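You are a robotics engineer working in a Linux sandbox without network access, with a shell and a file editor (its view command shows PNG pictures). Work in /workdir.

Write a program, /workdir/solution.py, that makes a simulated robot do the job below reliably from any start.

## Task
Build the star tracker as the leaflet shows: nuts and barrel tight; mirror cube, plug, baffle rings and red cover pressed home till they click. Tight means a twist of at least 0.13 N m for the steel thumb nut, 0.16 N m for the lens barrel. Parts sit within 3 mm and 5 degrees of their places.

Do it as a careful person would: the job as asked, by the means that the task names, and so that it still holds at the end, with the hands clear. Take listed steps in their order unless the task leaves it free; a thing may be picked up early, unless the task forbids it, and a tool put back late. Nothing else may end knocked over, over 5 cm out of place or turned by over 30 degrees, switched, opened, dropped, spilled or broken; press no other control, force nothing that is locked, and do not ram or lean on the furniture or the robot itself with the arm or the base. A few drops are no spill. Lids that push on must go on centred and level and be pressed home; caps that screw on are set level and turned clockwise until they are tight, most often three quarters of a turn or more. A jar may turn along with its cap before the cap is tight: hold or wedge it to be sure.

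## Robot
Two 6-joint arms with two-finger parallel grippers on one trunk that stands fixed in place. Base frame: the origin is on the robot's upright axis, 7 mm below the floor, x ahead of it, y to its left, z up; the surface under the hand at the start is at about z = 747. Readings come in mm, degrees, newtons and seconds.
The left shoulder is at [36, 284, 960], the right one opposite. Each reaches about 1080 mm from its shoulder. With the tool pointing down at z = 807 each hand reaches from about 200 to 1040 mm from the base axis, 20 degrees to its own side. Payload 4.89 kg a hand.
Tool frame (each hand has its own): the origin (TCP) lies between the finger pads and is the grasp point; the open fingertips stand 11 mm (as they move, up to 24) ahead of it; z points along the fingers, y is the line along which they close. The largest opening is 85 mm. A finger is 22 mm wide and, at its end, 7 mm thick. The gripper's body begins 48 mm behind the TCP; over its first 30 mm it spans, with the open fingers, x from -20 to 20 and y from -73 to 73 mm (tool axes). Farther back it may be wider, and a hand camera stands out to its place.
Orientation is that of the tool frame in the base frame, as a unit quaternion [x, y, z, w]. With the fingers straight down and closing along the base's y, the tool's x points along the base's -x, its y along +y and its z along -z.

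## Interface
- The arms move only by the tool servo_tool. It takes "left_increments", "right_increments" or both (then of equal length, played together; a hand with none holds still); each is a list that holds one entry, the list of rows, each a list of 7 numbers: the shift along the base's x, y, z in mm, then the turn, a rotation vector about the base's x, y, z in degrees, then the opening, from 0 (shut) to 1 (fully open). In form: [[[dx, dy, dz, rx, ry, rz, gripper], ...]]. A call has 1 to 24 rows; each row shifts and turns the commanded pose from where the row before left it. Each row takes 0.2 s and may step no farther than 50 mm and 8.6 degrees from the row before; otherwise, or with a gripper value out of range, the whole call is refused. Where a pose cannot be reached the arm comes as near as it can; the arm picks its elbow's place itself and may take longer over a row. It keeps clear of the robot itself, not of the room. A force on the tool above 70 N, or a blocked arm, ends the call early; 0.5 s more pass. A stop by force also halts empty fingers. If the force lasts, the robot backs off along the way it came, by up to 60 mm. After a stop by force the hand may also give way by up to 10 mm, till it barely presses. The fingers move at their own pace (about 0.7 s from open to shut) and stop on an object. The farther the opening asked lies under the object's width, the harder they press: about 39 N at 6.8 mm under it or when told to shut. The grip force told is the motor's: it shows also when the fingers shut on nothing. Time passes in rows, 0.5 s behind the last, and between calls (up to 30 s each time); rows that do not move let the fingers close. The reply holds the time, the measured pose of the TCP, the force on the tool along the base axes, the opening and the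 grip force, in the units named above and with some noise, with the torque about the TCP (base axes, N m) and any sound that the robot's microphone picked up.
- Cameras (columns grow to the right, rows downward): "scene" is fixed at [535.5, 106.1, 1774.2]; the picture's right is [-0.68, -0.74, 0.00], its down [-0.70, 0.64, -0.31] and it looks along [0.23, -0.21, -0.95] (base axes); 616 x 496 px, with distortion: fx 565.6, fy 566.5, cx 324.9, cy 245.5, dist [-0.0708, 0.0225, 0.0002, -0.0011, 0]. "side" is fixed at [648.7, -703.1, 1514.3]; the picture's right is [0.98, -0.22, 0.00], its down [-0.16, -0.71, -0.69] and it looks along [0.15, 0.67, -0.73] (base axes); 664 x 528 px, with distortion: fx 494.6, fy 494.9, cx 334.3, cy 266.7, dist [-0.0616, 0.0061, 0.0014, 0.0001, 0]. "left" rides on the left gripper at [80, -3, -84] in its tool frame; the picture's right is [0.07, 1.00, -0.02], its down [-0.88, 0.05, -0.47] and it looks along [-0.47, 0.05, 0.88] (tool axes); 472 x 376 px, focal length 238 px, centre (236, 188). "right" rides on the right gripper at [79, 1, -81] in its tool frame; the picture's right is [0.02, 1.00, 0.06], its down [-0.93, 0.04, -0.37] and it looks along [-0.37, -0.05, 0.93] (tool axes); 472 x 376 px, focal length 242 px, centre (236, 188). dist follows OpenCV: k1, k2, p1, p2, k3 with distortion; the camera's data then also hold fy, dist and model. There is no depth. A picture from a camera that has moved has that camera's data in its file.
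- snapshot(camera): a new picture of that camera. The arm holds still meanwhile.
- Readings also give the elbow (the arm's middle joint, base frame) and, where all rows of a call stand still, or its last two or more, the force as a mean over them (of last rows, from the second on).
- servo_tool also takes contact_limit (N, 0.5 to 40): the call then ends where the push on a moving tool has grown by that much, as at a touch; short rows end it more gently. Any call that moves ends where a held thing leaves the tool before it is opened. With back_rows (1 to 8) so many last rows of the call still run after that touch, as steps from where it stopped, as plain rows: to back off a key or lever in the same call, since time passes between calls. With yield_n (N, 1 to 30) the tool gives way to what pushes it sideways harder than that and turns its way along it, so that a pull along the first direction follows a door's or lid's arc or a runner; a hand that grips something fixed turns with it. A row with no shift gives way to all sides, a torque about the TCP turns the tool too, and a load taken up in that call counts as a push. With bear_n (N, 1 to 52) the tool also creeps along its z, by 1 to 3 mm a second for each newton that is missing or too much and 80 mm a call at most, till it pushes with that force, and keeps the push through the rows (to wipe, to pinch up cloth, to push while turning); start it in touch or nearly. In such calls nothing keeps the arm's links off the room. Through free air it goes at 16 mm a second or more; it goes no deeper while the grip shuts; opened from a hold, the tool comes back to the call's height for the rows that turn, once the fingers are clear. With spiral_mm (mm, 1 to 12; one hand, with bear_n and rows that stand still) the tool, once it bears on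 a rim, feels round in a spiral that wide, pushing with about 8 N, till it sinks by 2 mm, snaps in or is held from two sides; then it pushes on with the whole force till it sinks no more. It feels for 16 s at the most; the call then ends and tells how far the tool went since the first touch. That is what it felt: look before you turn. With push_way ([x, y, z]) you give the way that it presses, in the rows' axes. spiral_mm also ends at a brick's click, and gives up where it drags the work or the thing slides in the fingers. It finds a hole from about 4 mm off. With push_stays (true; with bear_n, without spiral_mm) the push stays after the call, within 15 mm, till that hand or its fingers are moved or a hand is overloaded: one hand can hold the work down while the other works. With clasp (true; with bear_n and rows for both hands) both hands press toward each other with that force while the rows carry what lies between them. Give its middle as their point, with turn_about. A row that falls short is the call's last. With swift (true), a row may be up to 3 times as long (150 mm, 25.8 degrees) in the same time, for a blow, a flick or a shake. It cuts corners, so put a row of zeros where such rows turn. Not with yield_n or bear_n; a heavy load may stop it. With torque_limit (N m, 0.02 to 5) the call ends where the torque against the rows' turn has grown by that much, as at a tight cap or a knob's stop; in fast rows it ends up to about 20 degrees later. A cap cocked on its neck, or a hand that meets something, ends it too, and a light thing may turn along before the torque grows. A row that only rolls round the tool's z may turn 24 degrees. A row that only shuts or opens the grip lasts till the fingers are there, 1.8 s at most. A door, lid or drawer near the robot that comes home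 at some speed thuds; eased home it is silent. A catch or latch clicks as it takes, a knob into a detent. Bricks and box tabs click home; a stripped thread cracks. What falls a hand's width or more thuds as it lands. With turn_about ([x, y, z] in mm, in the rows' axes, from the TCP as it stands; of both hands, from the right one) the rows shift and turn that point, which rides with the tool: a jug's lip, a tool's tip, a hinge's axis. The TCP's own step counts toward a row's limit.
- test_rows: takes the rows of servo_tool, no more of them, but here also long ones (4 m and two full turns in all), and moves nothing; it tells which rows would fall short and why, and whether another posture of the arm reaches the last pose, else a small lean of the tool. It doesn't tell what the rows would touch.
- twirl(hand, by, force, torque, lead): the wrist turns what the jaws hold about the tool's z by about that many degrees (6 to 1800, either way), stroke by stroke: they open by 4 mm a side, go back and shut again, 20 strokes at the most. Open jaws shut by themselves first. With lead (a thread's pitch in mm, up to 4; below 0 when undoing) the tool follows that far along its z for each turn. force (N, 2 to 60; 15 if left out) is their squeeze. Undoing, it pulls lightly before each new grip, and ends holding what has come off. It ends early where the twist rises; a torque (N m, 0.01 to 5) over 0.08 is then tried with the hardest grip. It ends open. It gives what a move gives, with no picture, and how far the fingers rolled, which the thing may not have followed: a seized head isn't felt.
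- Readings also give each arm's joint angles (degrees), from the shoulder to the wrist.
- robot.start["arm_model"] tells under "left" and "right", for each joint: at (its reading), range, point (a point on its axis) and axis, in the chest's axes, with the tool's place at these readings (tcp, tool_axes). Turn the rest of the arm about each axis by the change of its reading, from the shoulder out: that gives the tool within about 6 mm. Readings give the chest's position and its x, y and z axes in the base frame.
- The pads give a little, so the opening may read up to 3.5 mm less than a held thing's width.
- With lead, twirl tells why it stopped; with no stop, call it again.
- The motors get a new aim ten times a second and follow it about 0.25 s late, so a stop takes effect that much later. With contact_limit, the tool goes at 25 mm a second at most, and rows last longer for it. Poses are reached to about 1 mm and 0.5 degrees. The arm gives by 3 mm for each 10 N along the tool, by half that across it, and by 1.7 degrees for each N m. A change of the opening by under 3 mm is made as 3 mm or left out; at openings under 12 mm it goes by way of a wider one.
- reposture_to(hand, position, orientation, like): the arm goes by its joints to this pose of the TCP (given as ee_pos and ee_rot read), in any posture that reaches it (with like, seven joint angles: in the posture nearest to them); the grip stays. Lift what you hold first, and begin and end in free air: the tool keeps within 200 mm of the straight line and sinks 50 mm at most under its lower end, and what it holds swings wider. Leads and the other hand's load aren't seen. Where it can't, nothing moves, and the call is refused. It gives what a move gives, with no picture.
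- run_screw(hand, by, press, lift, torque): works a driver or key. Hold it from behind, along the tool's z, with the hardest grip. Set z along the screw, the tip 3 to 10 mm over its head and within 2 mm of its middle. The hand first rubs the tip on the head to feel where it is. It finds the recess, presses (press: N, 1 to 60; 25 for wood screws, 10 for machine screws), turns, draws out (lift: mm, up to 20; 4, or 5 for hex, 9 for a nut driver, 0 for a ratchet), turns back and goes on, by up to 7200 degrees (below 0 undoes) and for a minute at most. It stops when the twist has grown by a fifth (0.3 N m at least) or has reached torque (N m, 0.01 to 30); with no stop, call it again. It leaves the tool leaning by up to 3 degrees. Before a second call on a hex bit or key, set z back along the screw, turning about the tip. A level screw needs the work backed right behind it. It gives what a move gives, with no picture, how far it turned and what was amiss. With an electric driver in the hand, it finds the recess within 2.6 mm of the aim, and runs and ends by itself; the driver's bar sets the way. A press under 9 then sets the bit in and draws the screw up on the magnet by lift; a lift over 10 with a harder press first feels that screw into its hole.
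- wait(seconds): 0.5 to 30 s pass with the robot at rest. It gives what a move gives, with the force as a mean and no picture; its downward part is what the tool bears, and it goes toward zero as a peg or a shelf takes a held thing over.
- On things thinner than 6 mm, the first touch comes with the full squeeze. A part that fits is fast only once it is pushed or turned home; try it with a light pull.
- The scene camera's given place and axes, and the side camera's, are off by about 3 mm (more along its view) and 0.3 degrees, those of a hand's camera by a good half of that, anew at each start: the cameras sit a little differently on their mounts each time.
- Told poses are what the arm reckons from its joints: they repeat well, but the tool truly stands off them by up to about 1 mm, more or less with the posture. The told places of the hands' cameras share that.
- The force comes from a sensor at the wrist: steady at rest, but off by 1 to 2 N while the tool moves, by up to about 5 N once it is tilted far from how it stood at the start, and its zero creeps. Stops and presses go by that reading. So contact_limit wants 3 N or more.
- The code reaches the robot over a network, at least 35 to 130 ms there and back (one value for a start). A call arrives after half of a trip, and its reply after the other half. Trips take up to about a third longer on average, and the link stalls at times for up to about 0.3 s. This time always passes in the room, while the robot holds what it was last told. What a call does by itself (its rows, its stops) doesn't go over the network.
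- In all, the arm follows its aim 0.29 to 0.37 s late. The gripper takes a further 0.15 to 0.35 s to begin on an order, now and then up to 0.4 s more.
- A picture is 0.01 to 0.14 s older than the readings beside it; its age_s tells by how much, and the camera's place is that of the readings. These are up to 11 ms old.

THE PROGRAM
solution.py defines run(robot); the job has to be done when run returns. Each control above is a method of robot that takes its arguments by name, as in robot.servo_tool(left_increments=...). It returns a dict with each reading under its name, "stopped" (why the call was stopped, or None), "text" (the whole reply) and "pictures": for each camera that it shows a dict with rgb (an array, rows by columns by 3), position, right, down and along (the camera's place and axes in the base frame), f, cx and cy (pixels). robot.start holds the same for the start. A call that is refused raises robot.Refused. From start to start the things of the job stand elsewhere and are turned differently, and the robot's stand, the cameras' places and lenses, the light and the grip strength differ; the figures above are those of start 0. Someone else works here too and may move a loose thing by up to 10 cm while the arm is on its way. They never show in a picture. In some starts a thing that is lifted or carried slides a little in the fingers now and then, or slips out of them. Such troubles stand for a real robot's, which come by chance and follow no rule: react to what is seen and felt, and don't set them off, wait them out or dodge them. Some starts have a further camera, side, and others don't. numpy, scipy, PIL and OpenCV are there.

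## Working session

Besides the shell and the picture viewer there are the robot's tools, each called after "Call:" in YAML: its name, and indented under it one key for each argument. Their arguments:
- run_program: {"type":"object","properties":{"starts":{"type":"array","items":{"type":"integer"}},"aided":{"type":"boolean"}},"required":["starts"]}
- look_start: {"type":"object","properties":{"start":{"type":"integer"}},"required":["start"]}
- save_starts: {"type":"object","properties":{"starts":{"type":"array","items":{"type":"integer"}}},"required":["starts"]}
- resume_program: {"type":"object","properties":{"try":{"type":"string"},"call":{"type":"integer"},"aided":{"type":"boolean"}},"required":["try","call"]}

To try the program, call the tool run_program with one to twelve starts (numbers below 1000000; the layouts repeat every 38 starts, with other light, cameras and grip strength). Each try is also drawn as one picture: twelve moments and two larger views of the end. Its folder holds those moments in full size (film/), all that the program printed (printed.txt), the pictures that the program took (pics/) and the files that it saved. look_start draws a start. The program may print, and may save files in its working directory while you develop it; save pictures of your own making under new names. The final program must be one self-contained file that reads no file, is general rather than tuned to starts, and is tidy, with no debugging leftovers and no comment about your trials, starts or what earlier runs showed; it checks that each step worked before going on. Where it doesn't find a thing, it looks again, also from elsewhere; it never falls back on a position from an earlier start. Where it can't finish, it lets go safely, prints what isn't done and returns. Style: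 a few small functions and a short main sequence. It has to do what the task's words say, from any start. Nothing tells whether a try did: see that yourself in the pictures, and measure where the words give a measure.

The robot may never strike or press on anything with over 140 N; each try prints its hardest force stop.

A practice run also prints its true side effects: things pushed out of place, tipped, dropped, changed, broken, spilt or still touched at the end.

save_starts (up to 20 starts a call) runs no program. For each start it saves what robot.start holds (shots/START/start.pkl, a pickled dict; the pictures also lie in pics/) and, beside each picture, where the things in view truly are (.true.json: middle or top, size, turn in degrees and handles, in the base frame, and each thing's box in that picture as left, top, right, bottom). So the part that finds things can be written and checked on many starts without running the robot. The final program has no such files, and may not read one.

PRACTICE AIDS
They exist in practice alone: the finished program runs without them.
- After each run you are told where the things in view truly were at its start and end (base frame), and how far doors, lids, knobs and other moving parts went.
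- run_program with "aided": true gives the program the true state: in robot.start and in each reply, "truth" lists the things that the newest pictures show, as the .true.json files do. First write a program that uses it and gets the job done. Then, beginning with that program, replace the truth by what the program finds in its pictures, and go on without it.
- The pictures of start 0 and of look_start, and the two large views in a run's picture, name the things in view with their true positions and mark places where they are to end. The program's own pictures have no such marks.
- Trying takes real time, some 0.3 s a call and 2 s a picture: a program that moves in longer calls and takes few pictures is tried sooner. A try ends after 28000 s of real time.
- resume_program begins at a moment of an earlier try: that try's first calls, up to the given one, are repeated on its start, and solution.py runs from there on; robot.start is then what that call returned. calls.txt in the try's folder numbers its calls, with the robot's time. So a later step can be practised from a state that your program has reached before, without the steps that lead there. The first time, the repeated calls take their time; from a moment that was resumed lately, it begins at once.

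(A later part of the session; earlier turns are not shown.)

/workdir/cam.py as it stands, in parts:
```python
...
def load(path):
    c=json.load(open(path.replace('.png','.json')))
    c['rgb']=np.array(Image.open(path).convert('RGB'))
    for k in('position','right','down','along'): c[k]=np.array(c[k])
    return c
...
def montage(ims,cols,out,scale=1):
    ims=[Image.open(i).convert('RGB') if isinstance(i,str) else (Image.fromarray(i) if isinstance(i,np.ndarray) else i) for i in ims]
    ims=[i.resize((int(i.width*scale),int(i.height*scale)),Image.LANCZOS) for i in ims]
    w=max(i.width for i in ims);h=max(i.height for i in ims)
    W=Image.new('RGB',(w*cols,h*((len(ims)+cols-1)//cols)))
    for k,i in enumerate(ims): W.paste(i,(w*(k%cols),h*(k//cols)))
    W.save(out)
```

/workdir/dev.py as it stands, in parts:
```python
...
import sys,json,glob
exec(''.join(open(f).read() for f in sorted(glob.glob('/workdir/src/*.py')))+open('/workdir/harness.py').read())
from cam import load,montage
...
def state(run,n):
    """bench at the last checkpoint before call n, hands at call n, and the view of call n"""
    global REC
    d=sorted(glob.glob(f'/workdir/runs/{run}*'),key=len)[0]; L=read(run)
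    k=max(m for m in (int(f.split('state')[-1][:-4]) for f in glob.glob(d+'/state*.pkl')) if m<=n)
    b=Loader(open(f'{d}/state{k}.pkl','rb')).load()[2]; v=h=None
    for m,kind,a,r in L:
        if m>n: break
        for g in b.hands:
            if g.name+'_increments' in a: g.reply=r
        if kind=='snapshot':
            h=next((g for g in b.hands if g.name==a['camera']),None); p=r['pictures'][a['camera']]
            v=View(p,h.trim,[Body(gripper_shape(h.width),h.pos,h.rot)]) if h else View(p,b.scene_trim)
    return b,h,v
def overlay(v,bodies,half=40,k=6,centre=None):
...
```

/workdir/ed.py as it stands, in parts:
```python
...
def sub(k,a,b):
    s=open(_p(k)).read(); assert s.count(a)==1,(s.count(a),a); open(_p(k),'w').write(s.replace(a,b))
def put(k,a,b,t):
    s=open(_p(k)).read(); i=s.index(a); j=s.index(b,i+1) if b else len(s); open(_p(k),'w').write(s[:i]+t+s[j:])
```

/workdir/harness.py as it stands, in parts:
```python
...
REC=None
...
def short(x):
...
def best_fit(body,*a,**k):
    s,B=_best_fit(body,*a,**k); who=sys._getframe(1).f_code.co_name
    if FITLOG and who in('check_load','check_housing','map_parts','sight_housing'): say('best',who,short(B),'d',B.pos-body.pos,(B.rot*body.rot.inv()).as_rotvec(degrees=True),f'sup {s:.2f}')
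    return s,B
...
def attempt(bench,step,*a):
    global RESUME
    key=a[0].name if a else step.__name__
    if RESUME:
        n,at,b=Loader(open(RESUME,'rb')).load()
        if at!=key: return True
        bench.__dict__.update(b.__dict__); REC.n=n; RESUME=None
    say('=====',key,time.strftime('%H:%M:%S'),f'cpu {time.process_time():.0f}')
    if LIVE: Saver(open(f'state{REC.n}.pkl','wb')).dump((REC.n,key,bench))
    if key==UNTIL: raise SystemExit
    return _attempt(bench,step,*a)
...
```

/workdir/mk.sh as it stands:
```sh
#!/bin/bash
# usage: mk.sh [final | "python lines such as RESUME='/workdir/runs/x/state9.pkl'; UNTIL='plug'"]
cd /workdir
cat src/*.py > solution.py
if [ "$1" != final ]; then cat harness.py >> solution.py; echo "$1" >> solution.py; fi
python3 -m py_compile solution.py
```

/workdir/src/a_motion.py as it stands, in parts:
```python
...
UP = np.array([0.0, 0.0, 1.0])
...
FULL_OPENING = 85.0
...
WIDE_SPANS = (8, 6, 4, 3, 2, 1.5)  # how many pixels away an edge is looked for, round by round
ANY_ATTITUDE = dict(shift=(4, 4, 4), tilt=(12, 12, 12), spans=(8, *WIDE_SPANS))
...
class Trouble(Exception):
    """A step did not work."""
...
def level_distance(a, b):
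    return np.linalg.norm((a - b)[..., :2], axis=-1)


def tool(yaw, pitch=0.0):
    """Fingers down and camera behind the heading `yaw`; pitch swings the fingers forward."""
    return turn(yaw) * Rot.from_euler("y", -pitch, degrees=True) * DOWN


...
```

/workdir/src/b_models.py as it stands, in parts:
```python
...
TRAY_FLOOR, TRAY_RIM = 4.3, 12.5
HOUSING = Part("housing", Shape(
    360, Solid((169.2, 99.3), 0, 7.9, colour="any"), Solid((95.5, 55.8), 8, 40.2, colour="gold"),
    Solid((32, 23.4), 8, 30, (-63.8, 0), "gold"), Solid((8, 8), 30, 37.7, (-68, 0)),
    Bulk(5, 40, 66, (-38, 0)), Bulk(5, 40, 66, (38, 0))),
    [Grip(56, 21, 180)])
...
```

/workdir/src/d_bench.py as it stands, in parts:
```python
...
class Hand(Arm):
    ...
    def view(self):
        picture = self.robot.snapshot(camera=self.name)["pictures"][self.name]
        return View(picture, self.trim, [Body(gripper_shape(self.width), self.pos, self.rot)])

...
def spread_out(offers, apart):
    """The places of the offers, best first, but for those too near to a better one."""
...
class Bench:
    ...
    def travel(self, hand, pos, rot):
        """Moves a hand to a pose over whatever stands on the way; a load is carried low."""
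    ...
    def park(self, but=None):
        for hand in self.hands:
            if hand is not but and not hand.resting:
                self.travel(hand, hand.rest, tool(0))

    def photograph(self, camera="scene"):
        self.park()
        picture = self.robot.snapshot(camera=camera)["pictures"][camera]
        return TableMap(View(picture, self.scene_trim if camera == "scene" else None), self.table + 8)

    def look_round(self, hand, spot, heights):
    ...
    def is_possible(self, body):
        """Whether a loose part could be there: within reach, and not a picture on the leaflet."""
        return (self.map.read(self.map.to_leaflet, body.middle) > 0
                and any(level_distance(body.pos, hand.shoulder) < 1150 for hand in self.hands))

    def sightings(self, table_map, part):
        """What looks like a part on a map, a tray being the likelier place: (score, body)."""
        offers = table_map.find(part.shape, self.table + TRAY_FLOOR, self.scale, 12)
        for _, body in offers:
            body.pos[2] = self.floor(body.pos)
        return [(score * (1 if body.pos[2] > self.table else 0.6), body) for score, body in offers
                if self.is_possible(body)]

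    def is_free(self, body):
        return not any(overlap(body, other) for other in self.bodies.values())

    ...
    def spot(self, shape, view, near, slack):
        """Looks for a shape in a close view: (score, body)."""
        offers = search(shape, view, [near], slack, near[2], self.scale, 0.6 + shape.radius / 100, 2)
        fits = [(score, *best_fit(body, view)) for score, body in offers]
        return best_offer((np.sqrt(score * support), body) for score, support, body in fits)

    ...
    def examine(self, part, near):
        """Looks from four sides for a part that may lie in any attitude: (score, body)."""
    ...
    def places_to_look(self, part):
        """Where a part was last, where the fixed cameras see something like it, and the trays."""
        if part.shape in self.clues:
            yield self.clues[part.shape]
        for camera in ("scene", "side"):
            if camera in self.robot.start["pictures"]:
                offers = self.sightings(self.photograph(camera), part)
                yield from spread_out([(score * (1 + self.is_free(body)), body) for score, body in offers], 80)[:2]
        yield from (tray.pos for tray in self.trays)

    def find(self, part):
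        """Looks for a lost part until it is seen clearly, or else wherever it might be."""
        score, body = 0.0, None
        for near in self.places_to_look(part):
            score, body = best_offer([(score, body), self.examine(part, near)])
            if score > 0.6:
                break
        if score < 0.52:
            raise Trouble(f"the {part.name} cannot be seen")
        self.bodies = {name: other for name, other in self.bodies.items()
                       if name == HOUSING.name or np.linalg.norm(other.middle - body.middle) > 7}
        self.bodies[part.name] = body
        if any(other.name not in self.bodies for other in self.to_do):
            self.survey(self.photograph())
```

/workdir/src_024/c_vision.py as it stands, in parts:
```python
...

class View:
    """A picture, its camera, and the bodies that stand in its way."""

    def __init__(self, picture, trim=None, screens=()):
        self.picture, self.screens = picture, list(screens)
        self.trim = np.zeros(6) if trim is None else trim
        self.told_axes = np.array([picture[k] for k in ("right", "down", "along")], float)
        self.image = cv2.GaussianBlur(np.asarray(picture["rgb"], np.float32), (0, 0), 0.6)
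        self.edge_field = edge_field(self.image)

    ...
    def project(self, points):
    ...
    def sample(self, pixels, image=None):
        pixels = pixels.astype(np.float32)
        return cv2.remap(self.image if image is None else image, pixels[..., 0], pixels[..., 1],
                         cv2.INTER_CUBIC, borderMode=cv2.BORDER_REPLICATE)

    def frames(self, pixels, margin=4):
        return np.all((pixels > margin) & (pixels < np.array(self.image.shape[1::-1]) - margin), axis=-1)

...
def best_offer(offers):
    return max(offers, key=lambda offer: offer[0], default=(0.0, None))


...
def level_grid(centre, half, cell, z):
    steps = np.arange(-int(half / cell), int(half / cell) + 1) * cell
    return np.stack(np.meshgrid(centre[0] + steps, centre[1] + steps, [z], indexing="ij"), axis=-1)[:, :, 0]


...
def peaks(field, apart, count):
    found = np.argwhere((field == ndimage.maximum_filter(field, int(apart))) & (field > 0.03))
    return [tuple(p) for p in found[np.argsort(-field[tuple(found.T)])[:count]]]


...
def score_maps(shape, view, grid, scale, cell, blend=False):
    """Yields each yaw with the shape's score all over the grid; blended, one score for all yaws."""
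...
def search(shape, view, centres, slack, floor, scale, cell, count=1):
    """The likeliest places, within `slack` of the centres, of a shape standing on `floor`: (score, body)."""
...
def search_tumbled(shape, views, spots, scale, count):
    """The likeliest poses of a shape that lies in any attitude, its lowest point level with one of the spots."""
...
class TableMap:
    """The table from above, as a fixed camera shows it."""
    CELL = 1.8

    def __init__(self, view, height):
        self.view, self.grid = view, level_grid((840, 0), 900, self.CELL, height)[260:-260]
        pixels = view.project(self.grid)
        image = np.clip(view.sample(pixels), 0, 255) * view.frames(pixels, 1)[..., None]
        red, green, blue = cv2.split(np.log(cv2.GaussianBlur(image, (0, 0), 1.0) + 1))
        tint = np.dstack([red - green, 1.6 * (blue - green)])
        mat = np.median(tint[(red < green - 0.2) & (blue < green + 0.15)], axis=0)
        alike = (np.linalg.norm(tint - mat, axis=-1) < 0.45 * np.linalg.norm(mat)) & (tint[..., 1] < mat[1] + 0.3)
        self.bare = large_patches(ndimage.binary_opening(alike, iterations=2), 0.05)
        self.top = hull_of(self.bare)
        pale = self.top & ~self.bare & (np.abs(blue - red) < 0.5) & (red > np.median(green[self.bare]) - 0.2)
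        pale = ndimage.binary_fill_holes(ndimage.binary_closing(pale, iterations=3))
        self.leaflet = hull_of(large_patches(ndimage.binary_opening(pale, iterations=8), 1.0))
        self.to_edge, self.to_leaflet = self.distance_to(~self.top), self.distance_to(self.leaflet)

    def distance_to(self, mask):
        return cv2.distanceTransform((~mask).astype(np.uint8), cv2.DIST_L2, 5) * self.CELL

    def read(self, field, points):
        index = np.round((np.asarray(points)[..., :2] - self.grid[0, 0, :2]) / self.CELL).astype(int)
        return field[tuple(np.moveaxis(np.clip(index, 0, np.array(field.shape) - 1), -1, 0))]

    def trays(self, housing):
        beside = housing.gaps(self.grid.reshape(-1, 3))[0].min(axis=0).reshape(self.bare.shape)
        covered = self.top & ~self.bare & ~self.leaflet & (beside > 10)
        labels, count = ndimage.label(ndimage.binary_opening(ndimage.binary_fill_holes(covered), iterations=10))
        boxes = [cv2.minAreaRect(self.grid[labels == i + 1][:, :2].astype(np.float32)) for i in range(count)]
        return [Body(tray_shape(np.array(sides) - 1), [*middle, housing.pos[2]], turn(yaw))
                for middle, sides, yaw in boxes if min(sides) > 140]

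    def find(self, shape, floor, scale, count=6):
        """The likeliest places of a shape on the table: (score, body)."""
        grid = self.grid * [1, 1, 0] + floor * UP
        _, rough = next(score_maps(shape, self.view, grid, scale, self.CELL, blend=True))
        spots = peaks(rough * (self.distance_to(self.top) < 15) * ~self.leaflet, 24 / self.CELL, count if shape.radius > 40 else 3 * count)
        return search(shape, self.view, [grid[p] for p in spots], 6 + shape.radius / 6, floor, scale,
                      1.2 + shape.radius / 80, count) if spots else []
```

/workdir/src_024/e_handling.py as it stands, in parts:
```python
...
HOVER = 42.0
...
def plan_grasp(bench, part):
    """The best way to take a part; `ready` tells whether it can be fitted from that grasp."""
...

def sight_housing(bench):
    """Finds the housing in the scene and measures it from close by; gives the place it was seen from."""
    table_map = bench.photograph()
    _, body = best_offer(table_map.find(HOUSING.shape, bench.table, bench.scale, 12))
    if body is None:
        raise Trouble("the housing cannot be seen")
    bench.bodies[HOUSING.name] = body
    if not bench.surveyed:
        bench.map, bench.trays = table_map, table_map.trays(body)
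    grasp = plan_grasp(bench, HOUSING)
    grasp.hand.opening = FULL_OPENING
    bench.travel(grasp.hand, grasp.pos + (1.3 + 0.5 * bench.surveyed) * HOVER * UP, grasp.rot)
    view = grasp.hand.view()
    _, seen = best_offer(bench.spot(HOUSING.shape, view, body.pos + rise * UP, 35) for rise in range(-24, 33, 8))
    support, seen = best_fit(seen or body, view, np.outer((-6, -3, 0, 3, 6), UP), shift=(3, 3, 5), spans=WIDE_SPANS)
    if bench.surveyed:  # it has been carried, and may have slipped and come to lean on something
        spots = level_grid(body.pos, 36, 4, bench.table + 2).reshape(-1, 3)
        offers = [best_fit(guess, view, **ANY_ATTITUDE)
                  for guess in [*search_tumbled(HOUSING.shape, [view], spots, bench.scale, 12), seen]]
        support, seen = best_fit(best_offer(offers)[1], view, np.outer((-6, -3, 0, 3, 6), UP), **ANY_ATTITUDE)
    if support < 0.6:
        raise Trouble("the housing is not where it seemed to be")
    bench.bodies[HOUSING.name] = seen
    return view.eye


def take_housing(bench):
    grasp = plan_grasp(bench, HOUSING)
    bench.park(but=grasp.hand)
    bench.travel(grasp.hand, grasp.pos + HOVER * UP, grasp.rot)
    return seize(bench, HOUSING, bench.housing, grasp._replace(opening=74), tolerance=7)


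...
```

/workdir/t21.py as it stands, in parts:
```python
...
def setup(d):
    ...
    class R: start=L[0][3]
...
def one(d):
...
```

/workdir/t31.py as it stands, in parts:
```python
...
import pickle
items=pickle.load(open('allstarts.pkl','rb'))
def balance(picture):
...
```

View /workdir/v/b.png

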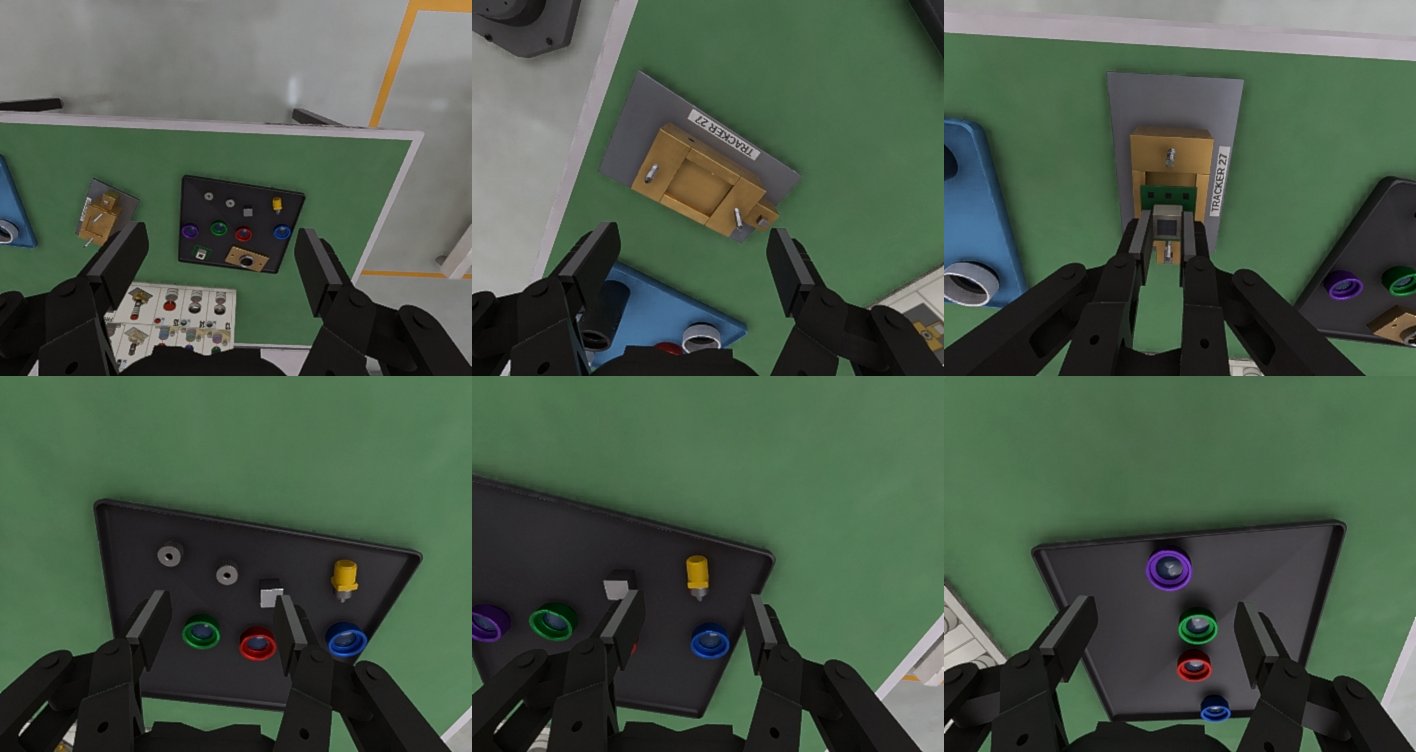

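```bash
cd /workdir && cat t21.py; cat ed.py; cat logs.py; cat src/b_models.py
```

```text
"""score matrix of every part's template at every true place, in the parked scene pictures"""
exec(open('dev.py').read())
import re
from multiprocessing import Pool
cv2.setNumThreads(1)
def setup(d):
    run=d.split('/')[1]; s=int(run.split('start')[1])%38
    f=open(d+'/log.pkl','rb'); L=[pickle.load(f) for _ in range(6)]
    class R: start=L[0][3]
    b=Bench(R); pic=next(r['pictures']['scene'] for n,k,a,r in L if k=='snapshot')
    txt=open(d+'/out.txt').read()
    b.table=float(re.search(r'work_place +-> \[(.*?)\]',txt)[1].split()[2]); b.scale=float(re.search(r'seize.*w([\d.]+)',txt)[1])/56
    T=json.load(open(f'shots/{s}/pics/000_scene.true.json'))['things']; h=T[0]
    b.map=TableMap(View(pic,b.scene_trim),b.table+8)
    return run,b,T,Body(HOUSING.shape,np.r_[h['centre'][:2],b.table],turn(h['yaw']),b.scale)
_lsa=linear_sum_assignment; M=[]
def linear_sum_assignment(S,maximize):
    I,J=_lsa(S,maximize=True); parts=sys._getframe(1).f_locals['parts']
    for i,j in zip(I,J):
        Q=S.copy(); Q[[k for k,p in enumerate(parts) if p.shape is parts[i].shape],j]=-99; m=S[I,J].sum()-Q[_lsa(Q,maximize=True)].sum()
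        if m<0.15: M.append(f'{parts[i].name} {np.exp(S[i,j])-.1:.2f} m{m:.2f}')
    return I,J
def one(d):
    M.clear()
    try: run,b,T,H=setup(d)
    except Exception as e: return ''
    try: map_parts(b,H)
    except Trouble: map_parts(b,H)
    out=[]
    for p in STEPS:
        tt=[t for t in T if t['name']=={'red cover':'baffle cover'}.get(p.name,p.name) or p in NUTS and 'nut' in t['name']]
        if p.name not in b.bodies: out.append('MISSING '+p.name); continue
        e=min([level_distance(b.bodies[p.name].pos,np.array(t['centre'])) for t in tt],default=0)
        if e>7:
            o=min(T,key=lambda t:level_distance(b.bodies[p.name].pos,np.array(t['centre'])))
            sc=lambda c:best_offer(search(p.shape,b.map.view,[np.array(c)],6,b.table+TRAY_FLOOR,b.scale,1.0))[0]
            out.append(f'{p.name} ({sc(tt[0]["centre"]):.2f}) at {o["name"]} d{level_distance(b.bodies[p.name].pos,np.array(o["centre"])):.0f} ({sc(b.bodies[p.name].pos):.2f})')
    return run+': '+' | '.join(out+M) if out+M else '.'
if __name__=='__main__':
    ds={d.split('start')[1]:d for d in sorted(glob.glob('runs/0[12]*')) if os.path.exists(d+'/state0.pkl')}
    print(' '.join(r if r in '.' else '\n'+r+'\n' for r in Pool(2).map(one,list(ds.values()))))
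"""tiny edit helpers: sub(file letter, old, new), put(file letter, first marker, end marker, text)"""
import glob
def _p(k): return glob.glob(f'/workdir/src/{k}_*.py')[0] if len(k)==1 else '/workdir/'+k
def sub(k,a,b):
    s=open(_p(k)).read(); assert s.count(a)==1,(s.count(a),a); open(_p(k),'w').write(s.replace(a,b))
def put(k,a,b,t):
    s=open(_p(k)).read(); i=s.index(a); j=s.index(b,i+1) if b else len(s); open(_p(k),'w').write(s[:i]+t+s[j:])
import pickle,glob
def read(run):
    out=[];f=open(sorted(glob.glob(f'/workdir/runs/{run}*/log.pkl'),key=len)[0],'rb')
    while True:
        try: out.append(pickle.load(f))
        except (EOFError,pickle.UnpicklingError): return out
def pics(run): return {n:list(r['pictures'].values())[0] for n,k,a,r in read(run) if k=='snapshot'}


# ---------------------------------------------------------------- shapes of the parts

class Solid:
    """An upright cylinder (size: diameter) or box (size: two sides); with no height, an outline."""

    def __init__(self, size, low, high=None, at=(0, 0), colour=None, foot=False):
        self.round = np.isscalar(size)
        self.half = np.broadcast_to(size, 2) / 2
        self.low, self.high = low, low if high is None else high
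        self.at, self.colour, self.foot, self.plan = np.array([*at, 0.0]), colour, foot, self
        self.radius = np.hypot(*at) + self.half[0] if self.round else np.linalg.norm(np.abs(at) + self.half)
        sides = np.array([heading(a) for a in np.arange(0, 360, 15 if self.round else 90)])
        extent = self.half[0] * 0.99 if self.round else np.abs(sides[:, :2]) @ self.half
        self.faces = np.vstack([sides, UP, -UP])
        self.limits = np.r_[sides @ self.at + extent, self.high, -self.low] - 0.1

    def moved(self, x, y, z):
        size = 2 * self.half[0] if self.round else 2 * self.half
        return Solid(size, self.low + z, self.high + z, self.at[:2] + [x, y],
                     self.colour if self.colour == "gold" else None, self.foot)

    def rim(self, gap):
        """Points round the outline at height zero, and the outline's direction at each."""
        if self.round:
            a = np.linspace(0, 2 * np.pi, max(10, int(2 * np.pi * self.half[0] / gap)), endpoint=False)
            out = np.c_[np.cos(a), np.sin(a), 0 * a]
            return self.at + out * self.half[0], np.cross(UP, out)
        points, ways = [], []
        corners = self.corners()
        for a, b in zip(corners, np.roll(corners, -1, axis=0)):
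            length = np.linalg.norm(b - a)
            points += list(np.linspace(a, b, max(4, int(length / gap)))[1:-1])
            ways += [(b - a) / length] * (len(points) - len(ways))
        return np.array(points), np.array(ways)

    def skin(self):
        """Points round the foot and the top."""
        return np.vstack([self.rim(8)[0] + height * UP for height in (self.low, self.high)])

    def gap_to(self, points):
        """The level distance from the outline, below zero inside it."""
        off = np.abs(points - self.at)[..., :2]
        return np.linalg.norm(off, axis=-1) - self.half[0] if self.round else (off - self.half).max(axis=-1)

    def corners(self):
        return self.at + np.array([[1, 1, 0], [-1, 1, 0], [-1, -1, 0], [1, -1, 0]]) * [*self.half, 0]

    def edges(self, eye, gap):
        points, ways = self.rim(gap)
        found = [(points + self.high * UP, ways)] + self.foot * [(points + self.low * UP, ways)]
        posts = self.corners()
        if self.round:
            to_eye = (eye - self.at)[:2]
            spread = np.arccos(min(1.0, self.half[0] / np.hypot(*to_eye)))
            posts = [self.at + self.half[0] * heading(np.degrees(np.arctan2(*to_eye[::-1]) + side * spread))
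                     for side in (-1, 1) if spread > 0.5]
        levels = np.arange(self.high - gap, self.low + gap / 2, -gap)
        found += [(post + np.outer(levels, UP), np.tile(UP, (len(levels), 1))) for post in posts]
        return np.vstack([p for p, _ in found]), np.vstack([w for _, w in found])

    def hides(self, points, eye):
        if self.high == self.low:
            return np.zeros(len(points), bool)
        rate = (eye - points) @ self.faces.T + 1e-9
        reach = (self.limits - points @ self.faces.T) / rate
        return np.where(rate < 0, reach, 0).max(axis=1) < np.where(rate > 0, reach, 1).min(axis=1)


class Bulk(Solid):
    """A solid that takes up room but shows no edges."""

    def edges(self, eye, gap):
        return np.zeros((0, 3)), np.zeros((0, 3))


class Rim(Solid):
    """A thin wall round an open inside."""

    def gap_to(self, points):
        return np.abs(super().gap_to(points) + 2) - 2


class Lying(Solid):
    """A solid whose axis lies along x, `lift` above the ground."""

    def __init__(self, size, low, high, lift, colour=None):
        super().__init__(size, low, high, (lift, 0), foot=True)
        self.plan = Solid((high - low, 2 * self.half[1]), lift, at=((low + high) / 2, 0), colour=colour)

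    def moved(self, x, y, z):
        """The room that it takes up there, turned to lie along y."""
        lift, radius = self.at[0] + z, self.half[0]
        return Bulk(2 * self.plan.half[::-1], lift - radius, lift + radius, (x, y + self.plan.at[0]))

    def skin(self):
        return super().skin()[:, ::-1]

    def edges(self, eye, gap):
        return tuple(a[:, ::-1] for a in super().edges(eye[::-1], gap))

    def hides(self, points, eye):
        return super().hides(points[:, ::-1], eye[::-1])


class Shape:
    """A part at its nominal size; it looks the same after a turn of `period` (0: any turn)."""

    def __init__(self, period, *solids):
        self.period, self.solids = period, solids
        self.faces = [solid.plan for solid in solids if solid.plan.colour]
        self.radius = max(solid.plan.radius for solid in solids)
        self.tops = np.array([solid.skin()[:, 2].max() for solid in solids])
        self.skin = np.vstack([solid.skin() for solid in solids])

    def edges(self, eye, gap):
        found = [solid.edges(eye, gap) for solid in self.solids]
        points, ways = np.vstack([p for p, _ in found]), np.vstack([w for _, w in found])
        seen = ~self.hides(points, eye)
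        return points[seen], ways[seen]

    def hides(self, points, eye):
        return np.any([solid.hides(points, eye) for solid in self.solids], axis=0)


class Body:
    """A shape at a place."""

    def __init__(self, shape, pos, rot, scale=1.0):
        self.shape, self.pos, self.rot, self.scale = shape, np.array(pos, float), rot, scale

    yaw = property(lambda self: float(np.degrees(np.arctan2(*self.rot.apply([1, 0, 0])[1::-1]))))
    lean = property(lambda self: slant(self.rot.apply(UP)))
    upright = property(lambda self: self.lean < 0.01)
    skin = property(lambda self: self.at(self.shape.skin))
    middle = property(lambda self: self.at((self.shape.skin.min(axis=0) + self.shape.skin.max(axis=0)) / 2))

    def at(self, local):
        return self.pos + self.scale * self.rot.apply(local)

    def local(self, points):
        return self.rot.inv().apply(points - self.pos) / self.scale

    def hides(self, points, eye):
        return self.shape.hides(self.local(points), self.local(eye))

    def edges(self, view, gap):
        """Points along the edges that a view shows, and the edge's direction at each."""
        points, ways = self.shape.edges(self.local(view.eye), gap)
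        seen = view.sees(self.at(points))
        return self.at(points)[seen], self.rot.apply(ways)[seen]

    def gaps(self, points):
        """For each solid and point: how far the point lies beside it, and how far above it."""
        local = self.local(points)
        beside = np.array([solid.plan.gap_to(local) for solid in self.shape.solids])
        return self.scale * beside, self.scale * (local[:, 2] - self.shape.tops[:, None])

    def carried(self, pos, rot):
        """This body, given in a frame, as seen from where that frame has the pose."""
        return Body(self.shape, pos + rot.apply(self.pos), rot * self.rot, self.scale)

    def relative_to(self, pos, rot):
        return self.carried(-rot.inv().apply(pos), rot.inv())

    def flipped(self):
        """This body, turned end over end about the middle of its first solid."""
        pivot = self.at(self.shape.solids[0].skin().mean(axis=0))
        return Body(self.shape, 2 * pivot - self.pos, self.rot * DOWN, self.scale)

    def block(self):
        """An upright body that takes up at least the same room."""
        if self.lean < 5:
            return self
        size = 2 * level_distance(self.skin, self.middle).max()
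        return Body(Shape(0, Bulk(size, 0, (self.skin - self.middle)[:, 2].max())), self.middle, turn(0))


def gripper_shape(opening):
    """The fingers and their links in the tool's frame, a little oversize."""
    tip, solids = tip_lead(opening), [Solid((76, 80), -120, -58), Solid((42, 150), -120, -46)]
    for side in (-1, 1):
        solids += [Solid((25, 11), tip - 40, tip + 2, (0, side * (opening / 2 + 4))),
                   Solid((25, 16), tip - 40, tip - 12, (0, side * (opening / 2 + 8))),
                   Solid((42, 34), -60, tip - 36, (0, side * (opening / 2 + 13)))]
    return Shape(180, *solids)


def gripper_points(opening, closed_to=None):
    """Points on the underside of the fingers, links, body, wrist and camera, in the tool's frame."""
    half, tip = opening / 2, tip_lead(closed_to or opening)
    rings = [(11, (closed_to or opening) / 2 + 1, tip), (11, half + 7, tip), (11, half + 12, tip - 14),
             (20, half + 28, tip - 36), (20, 64 + half / 5, -36), (38, 20, -58), (45, 30, -150), (55, 40, -250)]
    points = [(x * i, y * j, z) for x, y, z in rings for i in (-1, -0.5, 0, 0.5, 1) for j in (-1, 1)]
    return np.array(points + [(x, y, -66) for x in (60, 85, 110) for y in (-25, 0, 25)], float)


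def spigot(diameter, height, bore):
    return Solid(diameter, 0, height, foot=True), Solid(bore, 0)


def cell_shape(colour):
    return Shape(0, Solid(36.1, 6.1, 16.1, colour=colour, foot=True), Solid(30.3, 16.1), *spigot(27, 6, 22))


def ring_shape(diameter):
    return Shape(0, Solid(diameter + 0.3, 7.8, 22.1, colour="steel", foot=True),
                 Solid(diameter - 6, 22.1, colour="any"), *spigot(diameter - 10.5, 7.7, diameter - 15))


def tray_shape(sides):
    return Shape(180, Rim(sides, TRAY_RIM))


# ---------------------------------------------------------------- the parts, in the leaflet's order

# The fingers close across `width`, their tips `tip` above the part's underside; the grip repeats every `period`.
Grip = namedtuple("Grip", "width tip period yaw x", defaults=(0, 0, 0))
# `seat` and `yaw` are in the housing's frame. A part enters its seat `entry` away from it,
# and stands `proud` of it until it is clicked in or screwed down to `twist`.
Part = namedtuple("Part", "name shape grips seat entry proud clicks twist yaw", defaults=(None, 0, 0, False, 0, 0))

TRAY_FLOOR, TRAY_RIM = 4.3, 12.5
HOUSING = Part("housing", Shape(
    360, Solid((169.2, 99.3), 0, 7.9, colour="any"), Solid((95.5, 55.8), 8, 40.2, colour="gold"),
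    Solid((32, 23.4), 8, 30, (-63.8, 0), "gold"), Solid((8, 8), 30, 37.7, (-68, 0)),
    Bulk(5, 40, 66, (-38, 0)), Bulk(5, 40, 66, (38, 0))),
    [Grip(56, 21, 180)])
BOARD = Part("detector board", Shape(
    180, Solid((44.3, 36.3), 0, 1.6, colour="green"), Solid((18.3, 18.3), 2, 14, colour="steel", foot=True),
    Solid((11.5, 11.5), 14.1, colour="any")),
    [Grip(18, 6.5, 90)], (0, 0, 35.2), 5)
MOUNT = Part("lens mount", Shape(
    180, Solid((96.2, 52.3), 0, 11.9, colour="gold"), Solid(35.8, 12, 20, colour="any"), Solid(29.2, 20),
    Solid(5.2, 11.9, at=(38, 0)), Solid(5.2, 11.9, at=(-38, 0))),
    [Grip(52, 2.5, 180), Grip(35.5, 13.5)], (0, 0, 40.2), 26)
NUT_SHAPE = Shape(0, Solid(17.2, 8.6, 19, colour="steel", foot=True), Solid(5, 19, colour="any"), *spigot(10, 8.6, 5))
NUTS = [Part(name + " thumb nut", NUT_SHAPE, [Grip(18, 11)], (x, 0, 52.2), 14, 6, twist=0.13)
        for name, x in (("far", -38), ("near", 38))]
PLUG = Part("plug", Shape(
    360, Lying(16.4, -13, 8, 8, "gold"), Lying((16, 16), 3.5, 8, 8), Lying(14, 8, 16.5, 8, "any"),
    Lying(4.2, 16.5, 23, 8, "any")),
    [Grip(16, 2.5, 360, 0, -2), Grip(16, 2.5, 360, 180, -2), Grip(16, 2.5, 180, 0, 11), Grip(37, 2.5, 180, 90, 5)],
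    (24.4, -44.5, 16), 8, clicks=True, yaw=90)
CUBE = Part("mirror cube", Shape(90, Solid((18.4, 18.4), 0.5, 18.1, colour="mirror", foot=True)),
            [Grip(18, 9.5, 90)], (-68, 0, 30), 8, 1.5, clicks=True)
CELLS = [Part(colour + " lens cell", cell_shape(colour), [Grip(36, 7.5)], (0, 0, 54.6 + 11 * i), 6)
         for i, colour in enumerate(("purple", "green", "blue", "red"))]
BARREL = Part("lens barrel", Shape(
    0, Solid(44.7, 0, 62.1, colour="black", foot=True), Solid(37.5, 62, colour="any"), Solid(40.5, 0)),
    [Grip(45, 42)], (0, 0, 52.6), 51, 4, twist=0.16)
KNURL = Solid(45.5, 36, 46)  # the band that tells the barrel's top from its foot
RINGS = [Part(size + " baffle ring", ring_shape(45 + 4 * i), [Grip(45 + 4 * i, 9.5)], (0, 0, 108.6 + 16 * i), 6, 1.5, True)
         for i, size in enumerate(("smallest", "small", "large", "largest"))]
COVER = Part("red cover", Shape(0, Solid(57, 6.3, 15, colour="red", foot=True), *spigot(50.5, 6.3, 46.5)),
             [Grip(57, 7.5)], (0, 0, 172.8), 6, 1.5, clicks=True)

BAFFLE = [*RINGS, COVER]
STEPS = [BOARD, MOUNT, *NUTS, PLUG, CUBE, *CELLS, BARREL, *BAFFLE]
# Parts that may be taken for each other from afar; those easiest to recognise come first.
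FAMILIES = [[MOUNT], [COVER], RINGS, [BOARD, *CELLS], [BARREL], [PLUG, *NUTS, CUBE]]
```

```bash
cd /workdir && cat > e1.py <<'EOF'
from ed import *
sub('c','''class View:
    """A picture''','''def white_balance(picture):
    """The gains that turn a picture's palest surfaces grey."""
    colours = np.asarray(picture["rgb"], float).reshape(-1, 3)
    colours = colours[colours.max(axis=1) < 253]
    paleness = colours.min(axis=1)
    white = np.median(colours[paleness >= np.percentile(paleness, 85)], axis=0)
    return white.mean() / white


def take_picture(robot, camera):
    picture = robot.snapshot(camera=camera)["pictures"][camera]
    return {**picture, "rgb": picture["rgb"] * white_balance(robot.start["pictures"][camera])}


class View:
    """A picture''')
sub('c','''(red < green - 0.2) & (blue < green + 0.15)]''','''(red < green - 0.1) & (blue < green + 0.08)]''')
sub('d','''        picture = self.robot.snapshot(camera=self.name)["pictures"][self.name]
        return View(picture, self.trim, [''','''        return View(take_picture(self.robot, self.name), self.trim, [''')
sub('d','''        picture = self.robot.snapshot(camera=camera)["pictures"][camera]
        return TableMap(View(picture, self.scene_trim if camera == "scene" else None), self.table + 8)
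''','''        trim = self.scene_trim if camera == "scene" else None
        return TableMap(View(take_picture(self.robot, camera), trim), self.table + 8)

    def overviews(self):
        """Maps of the table by one camera after the other: the fixed ones, then the hands' from high up."""
        yield from (self.photograph(camera) for camera in ("scene", "side") if camera in self.robot.start["pictures"])
        for hand in self.hands:
            self.park(but=hand)
            hand.opening = FULL_OPENING
            self.travel(hand, np.array([600, 0.6 * hand.shoulder[1], self.table + 300]), tool(0))
            yield TableMap(hand.view(), self.table + 8)
''')
sub('d','''where the fixed cameras see something like it''','''where the overviews show something like it''')
sub('d','''        for camera in ("scene", "side"):
            if camera in self.robot.start["pictures"]:
                offers = self.sightings(self.photograph(camera), part)
                yield from spread_out([(score * (1 + self.is_free(body)), body) for score, body in offers], 80)[:2]
''','''        for table_map in self.overviews():
            offers = self.sightings(table_map, part)
            yield from spread_out([(score * (1 + self.is_free(body)), body) for score, body in offers], 80)[:2]
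''')
sub('d','''        score, body = 0.0, None
        for near in self.places_to_look(part):
            score, body = best_offer([(score, body), self.examine(part, near)])
''','''        score, body, examined = 0.0, None, []
        for near in self.places_to_look(part):
            if all(level_distance(near, place) > 25 for place in examined[1:]):
                score, body = best_offer([(score, body), self.examine(part, near)])
                examined.append(near)
''')
put('e','def sight_housing','def take_housing','''def measure_housing(bench, view, body):
    """Fits the housing in a close view while its height is unsure: (support, body)."""
    rises = np.outer((-6, -3, 0, 3, 6), UP)
    _, seen = best_offer(bench.spot(HOUSING.shape, view, body.pos + rise * UP, 35) for rise in range(-24, 33, 8))
    support, seen = best_fit(seen or body, view, rises, shift=(3, 3, 5), spans=WIDE_SPANS)
    if bench.surveyed:  # it has been carried, and may have slipped and come to lean on something
        spots = level_grid(body.pos, 36, 4, bench.table + 2).reshape(-1, 3)
        offers = [best_fit(guess, view, **ANY_ATTITUDE)
                  for guess in [*search_tumbled(HOUSING.shape, [view], spots, bench.scale, 12), seen]]
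        return best_fit(best_offer(offers)[1], view, rises, **ANY_ATTITUDE)
    return support, seen


def sight_housing(bench):
    """Finds the housing from afar and measures it from close by; gives the place it was seen from."""
    for count, table_map in enumerate(bench.overviews()):
        if count == 0 and not bench.surveyed:
            bench.map = table_map
        _, body = best_offer(table_map.find(HOUSING.shape, bench.table, bench.scale, 12))
        if body is None or not bench.is_possible(body):
            continue
        bench.bodies[HOUSING.name], bench.trays = body, bench.trays if bench.surveyed else bench.map.trays(body)
        grasp = plan_grasp(bench, HOUSING)
        bench.park(but=grasp.hand)
        grasp.hand.opening = FULL_OPENING
        bench.travel(grasp.hand, grasp.pos + (1.3 + 0.5 * bench.surveyed) * HOVER * UP, grasp.rot)
        view = grasp.hand.view()
        support, bench.bodies[HOUSING.name] = measure_housing(bench, view, body)
        if support >= 0.6:
            return view.eye
    raise Trouble("the housing cannot be seen")


''')
sub('c','''"""The table from above, as a fixed camera shows it."""''','''"""The table from above, as a camera shows it from afar."""''')
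sub('dev.py','''p=r['pictures'][a['camera']]
''','''p=r['pictures'][a['camera']]
            if a['camera'] in L[0][3].get('pictures',{}): p={**p,'rgb':np.clip(p['rgb']*white_balance(L[0][3]['pictures'][a['camera']]),0,255)}
''')
sub('harness.py','''REC.n=n; RESUME=None''','''REC.n=n
        REC.start=dict(REC.start,pictures=pickle.load(open(os.path.dirname(RESUME)+'/log.pkl','rb'))[3]['pictures']); RESUME=None''')
sub('t21.py','''if k=='snapshot')
''','''if k=='snapshot')
    if WB: pic={**pic,'rgb':pic['rgb']*white_balance(R.start['pictures']['scene'])}
''')
sub('t21.py','import re\n','import re\nWB=len(sys.argv)<2\n')
EOF
PYTHONPATH=. python3 e1.py && ./mk.sh "" && time python3 t21.py
```

```text
. . . . . . . 
014_start8: smallest baffle ring 0.75 m0.15 | small baffle ring 0.85 m0.15 | large baffle ring 0.80 m0.11 | largest baffle ring 0.73 m0.11
 . . . . . . . . . . . . . . . . . . . . . . . . . . . . . . . . . . . . . . . . . . . . . . . . . 
023_start122: MISSING plug | plug 0.00 m0.00
 . . . .  . . . . . . . . . .
real	7m54.360s
user	14m25.946s
sys	0m2.142s
```

```bash
cd /workdir && grep -n "survey" runs/023_start122/out.txt | cut -c1-400 | head -3; cat > t33.py <<'EOF'
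exec(open('t21.py').read().split("if __name__")[0])
ims=[]
def show(m):
    px=m.view.project(m.grid); im=np.clip(m.view.sample(px),0,255)*m.view.frames(px,1)[...,None]; im=im.astype(np.uint8).copy()
    for mask,c in ((m.top,(255,255,0)),(m.leaflet,(255,0,0)),(m.bare,(0,255,255))):
        cv2.drawContours(im,cv2.findContours(mask.astype(np.uint8),cv2.RETR_LIST,cv2.CHAIN_APPROX_NONE)[0],-1,c,1)
    return cv2.resize(im,None,fx=0.7,fy=0.7,interpolation=cv2.INTER_AREA)
run,b,T,H=setup('runs/023_start122'); ims.append(show(b.map))
import pickle
D=dict(pickle.load(open('allstarts.pkl','rb')))
for n,c in (('126','scene'),('1003','scene'),('1010','side'),('116','side'),('7','right'),('134','left'),('1012','scene')):
    p=D[n][c]; m=TableMap(View({**p,'rgb':p['rgb']*white_balance(p)}),750); ims.append(show(m))
    print(n,c,[(round(s,2),short(B)) for s,B in sorted(m.find(HOUSING.shape,742,0.96,12),key=lambda o:-o[0])[:2]])
montage(ims,2,'v/b.png',1)
EOF
python3 t33.py
```

```text
15:[10 40s] survey    ->  {'detector board': '[983.8  20.  736.8]/28.1', 'lens mount': '[985.8 200.1 736.8]/68.0', 'far thumb nut': '[807.1  97.2 736.8]/0.0', 'near thumb nut': '[825.6  54.5 736.8]/0.0', 'plug': '', 'mirror cube': '[813.4 151.2 736.8]/63.0', 'purple lens cell': '[918.8 160.2 736.8]/0.0', 'green lens cell': '[914.2 109.8 736.8]/0.0', 'blue lens cell': '[894.   45.  736.8]/0.0', 're
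126 scene [(0.75, '[731.6 105.1 742. ]/-152.0'), (0.74, '[731.3 105.2 742. ]/-152.0')]
1003 scene [(0.62, '[724.  -26.3 742. ]/156.0'), (0.61, '[722.6 -24.7 742. ]/156.0')]
1010 side [(0.51, '[665.4 -48.6 742. ]/84.0'), (0.4, '[675.1 -29.2 742. ]/92.0')]
116 side [(0.59, '[ 768.2 -193.2  742. ]/-96.0'), (0.58, '[ 767.4 -192.6  742. ]/-96.0')]
7 right [(0.69, '[689.4 159.8 742. ]/4.0'), (0.68, '[687.8 160.7 742. ]/4.0')]
134 left [(0.49, '[872.5  16.7 742. ]/-28.0'), (0.46, '[855.5  24.  742. ]/-32.0')]
1012 scene [(0.65, '[ 880.  -202.1  742. ]/148.0'), (0.65, '[ 880.3 -202.6  742. ]/148.0')]
```

View /workdir/v/b.png

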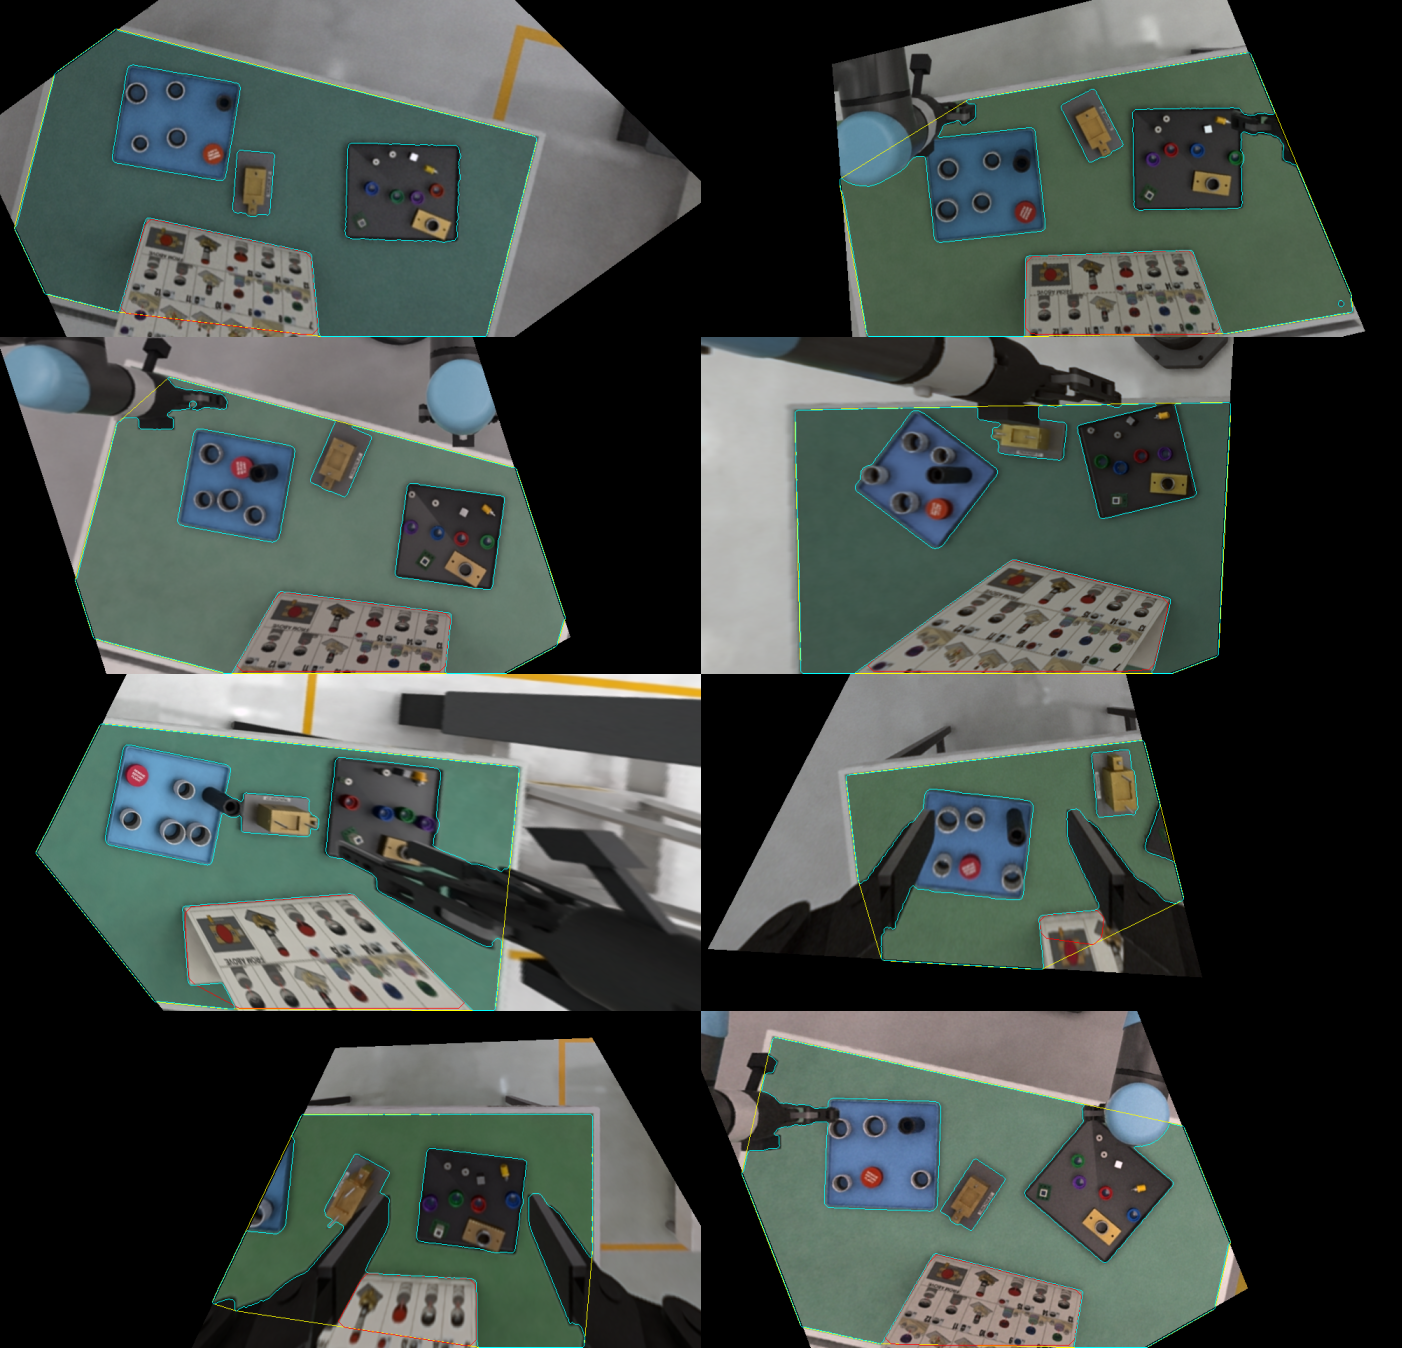

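```bash
cd /workdir && cat > e1.py <<'EOF'
from ed import *
put('c','    def find(self, shape, floor, scale, count=6):',None,'''    def find(self, shape, floor, scale):
        """The likeliest places of a shape on the table: (score, body)."""
        grid = self.grid * [1, 1, 0] + floor * UP
        _, rough = next(score_maps(shape, self.view, grid, scale, self.CELL, blend=True))
        rough *= (self.distance_to(self.top) < 15) & ~self.leaflet
        spots = [grid[peak] for peak in peaks(rough, 24 / self.CELL, 12 if shape.radius > 40 else 36)]
        slack, cell = 6 + shape.radius / 6, 1.2 + shape.radius / 80
        return search(shape, self.view, spots, slack, floor, scale, cell, min(20, len(spots))) if spots else []
''')
sub('d','self.table + TRAY_FLOOR, self.scale, 12)','self.table + TRAY_FLOOR, self.scale)')
sub('e','table_map.find(HOUSING.shape, bench.table, bench.scale, 12)','table_map.find(HOUSING.shape, bench.table, bench.scale)')
EOF
PYTHONPATH=. python3 e1.py && ./mk.sh "" && cat > t33.py <<'EOF'
exec(open('t21.py').read().split("if __name__")[0])
print(one('runs/023_start122'))
EOF
time python3 t33.py; cp -r src src_025
```

```text
023_start122: MISSING plug | plug 0.00 m0.00
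real	0m12.775s
user	0m12.802s
sys	0m0.280s
```

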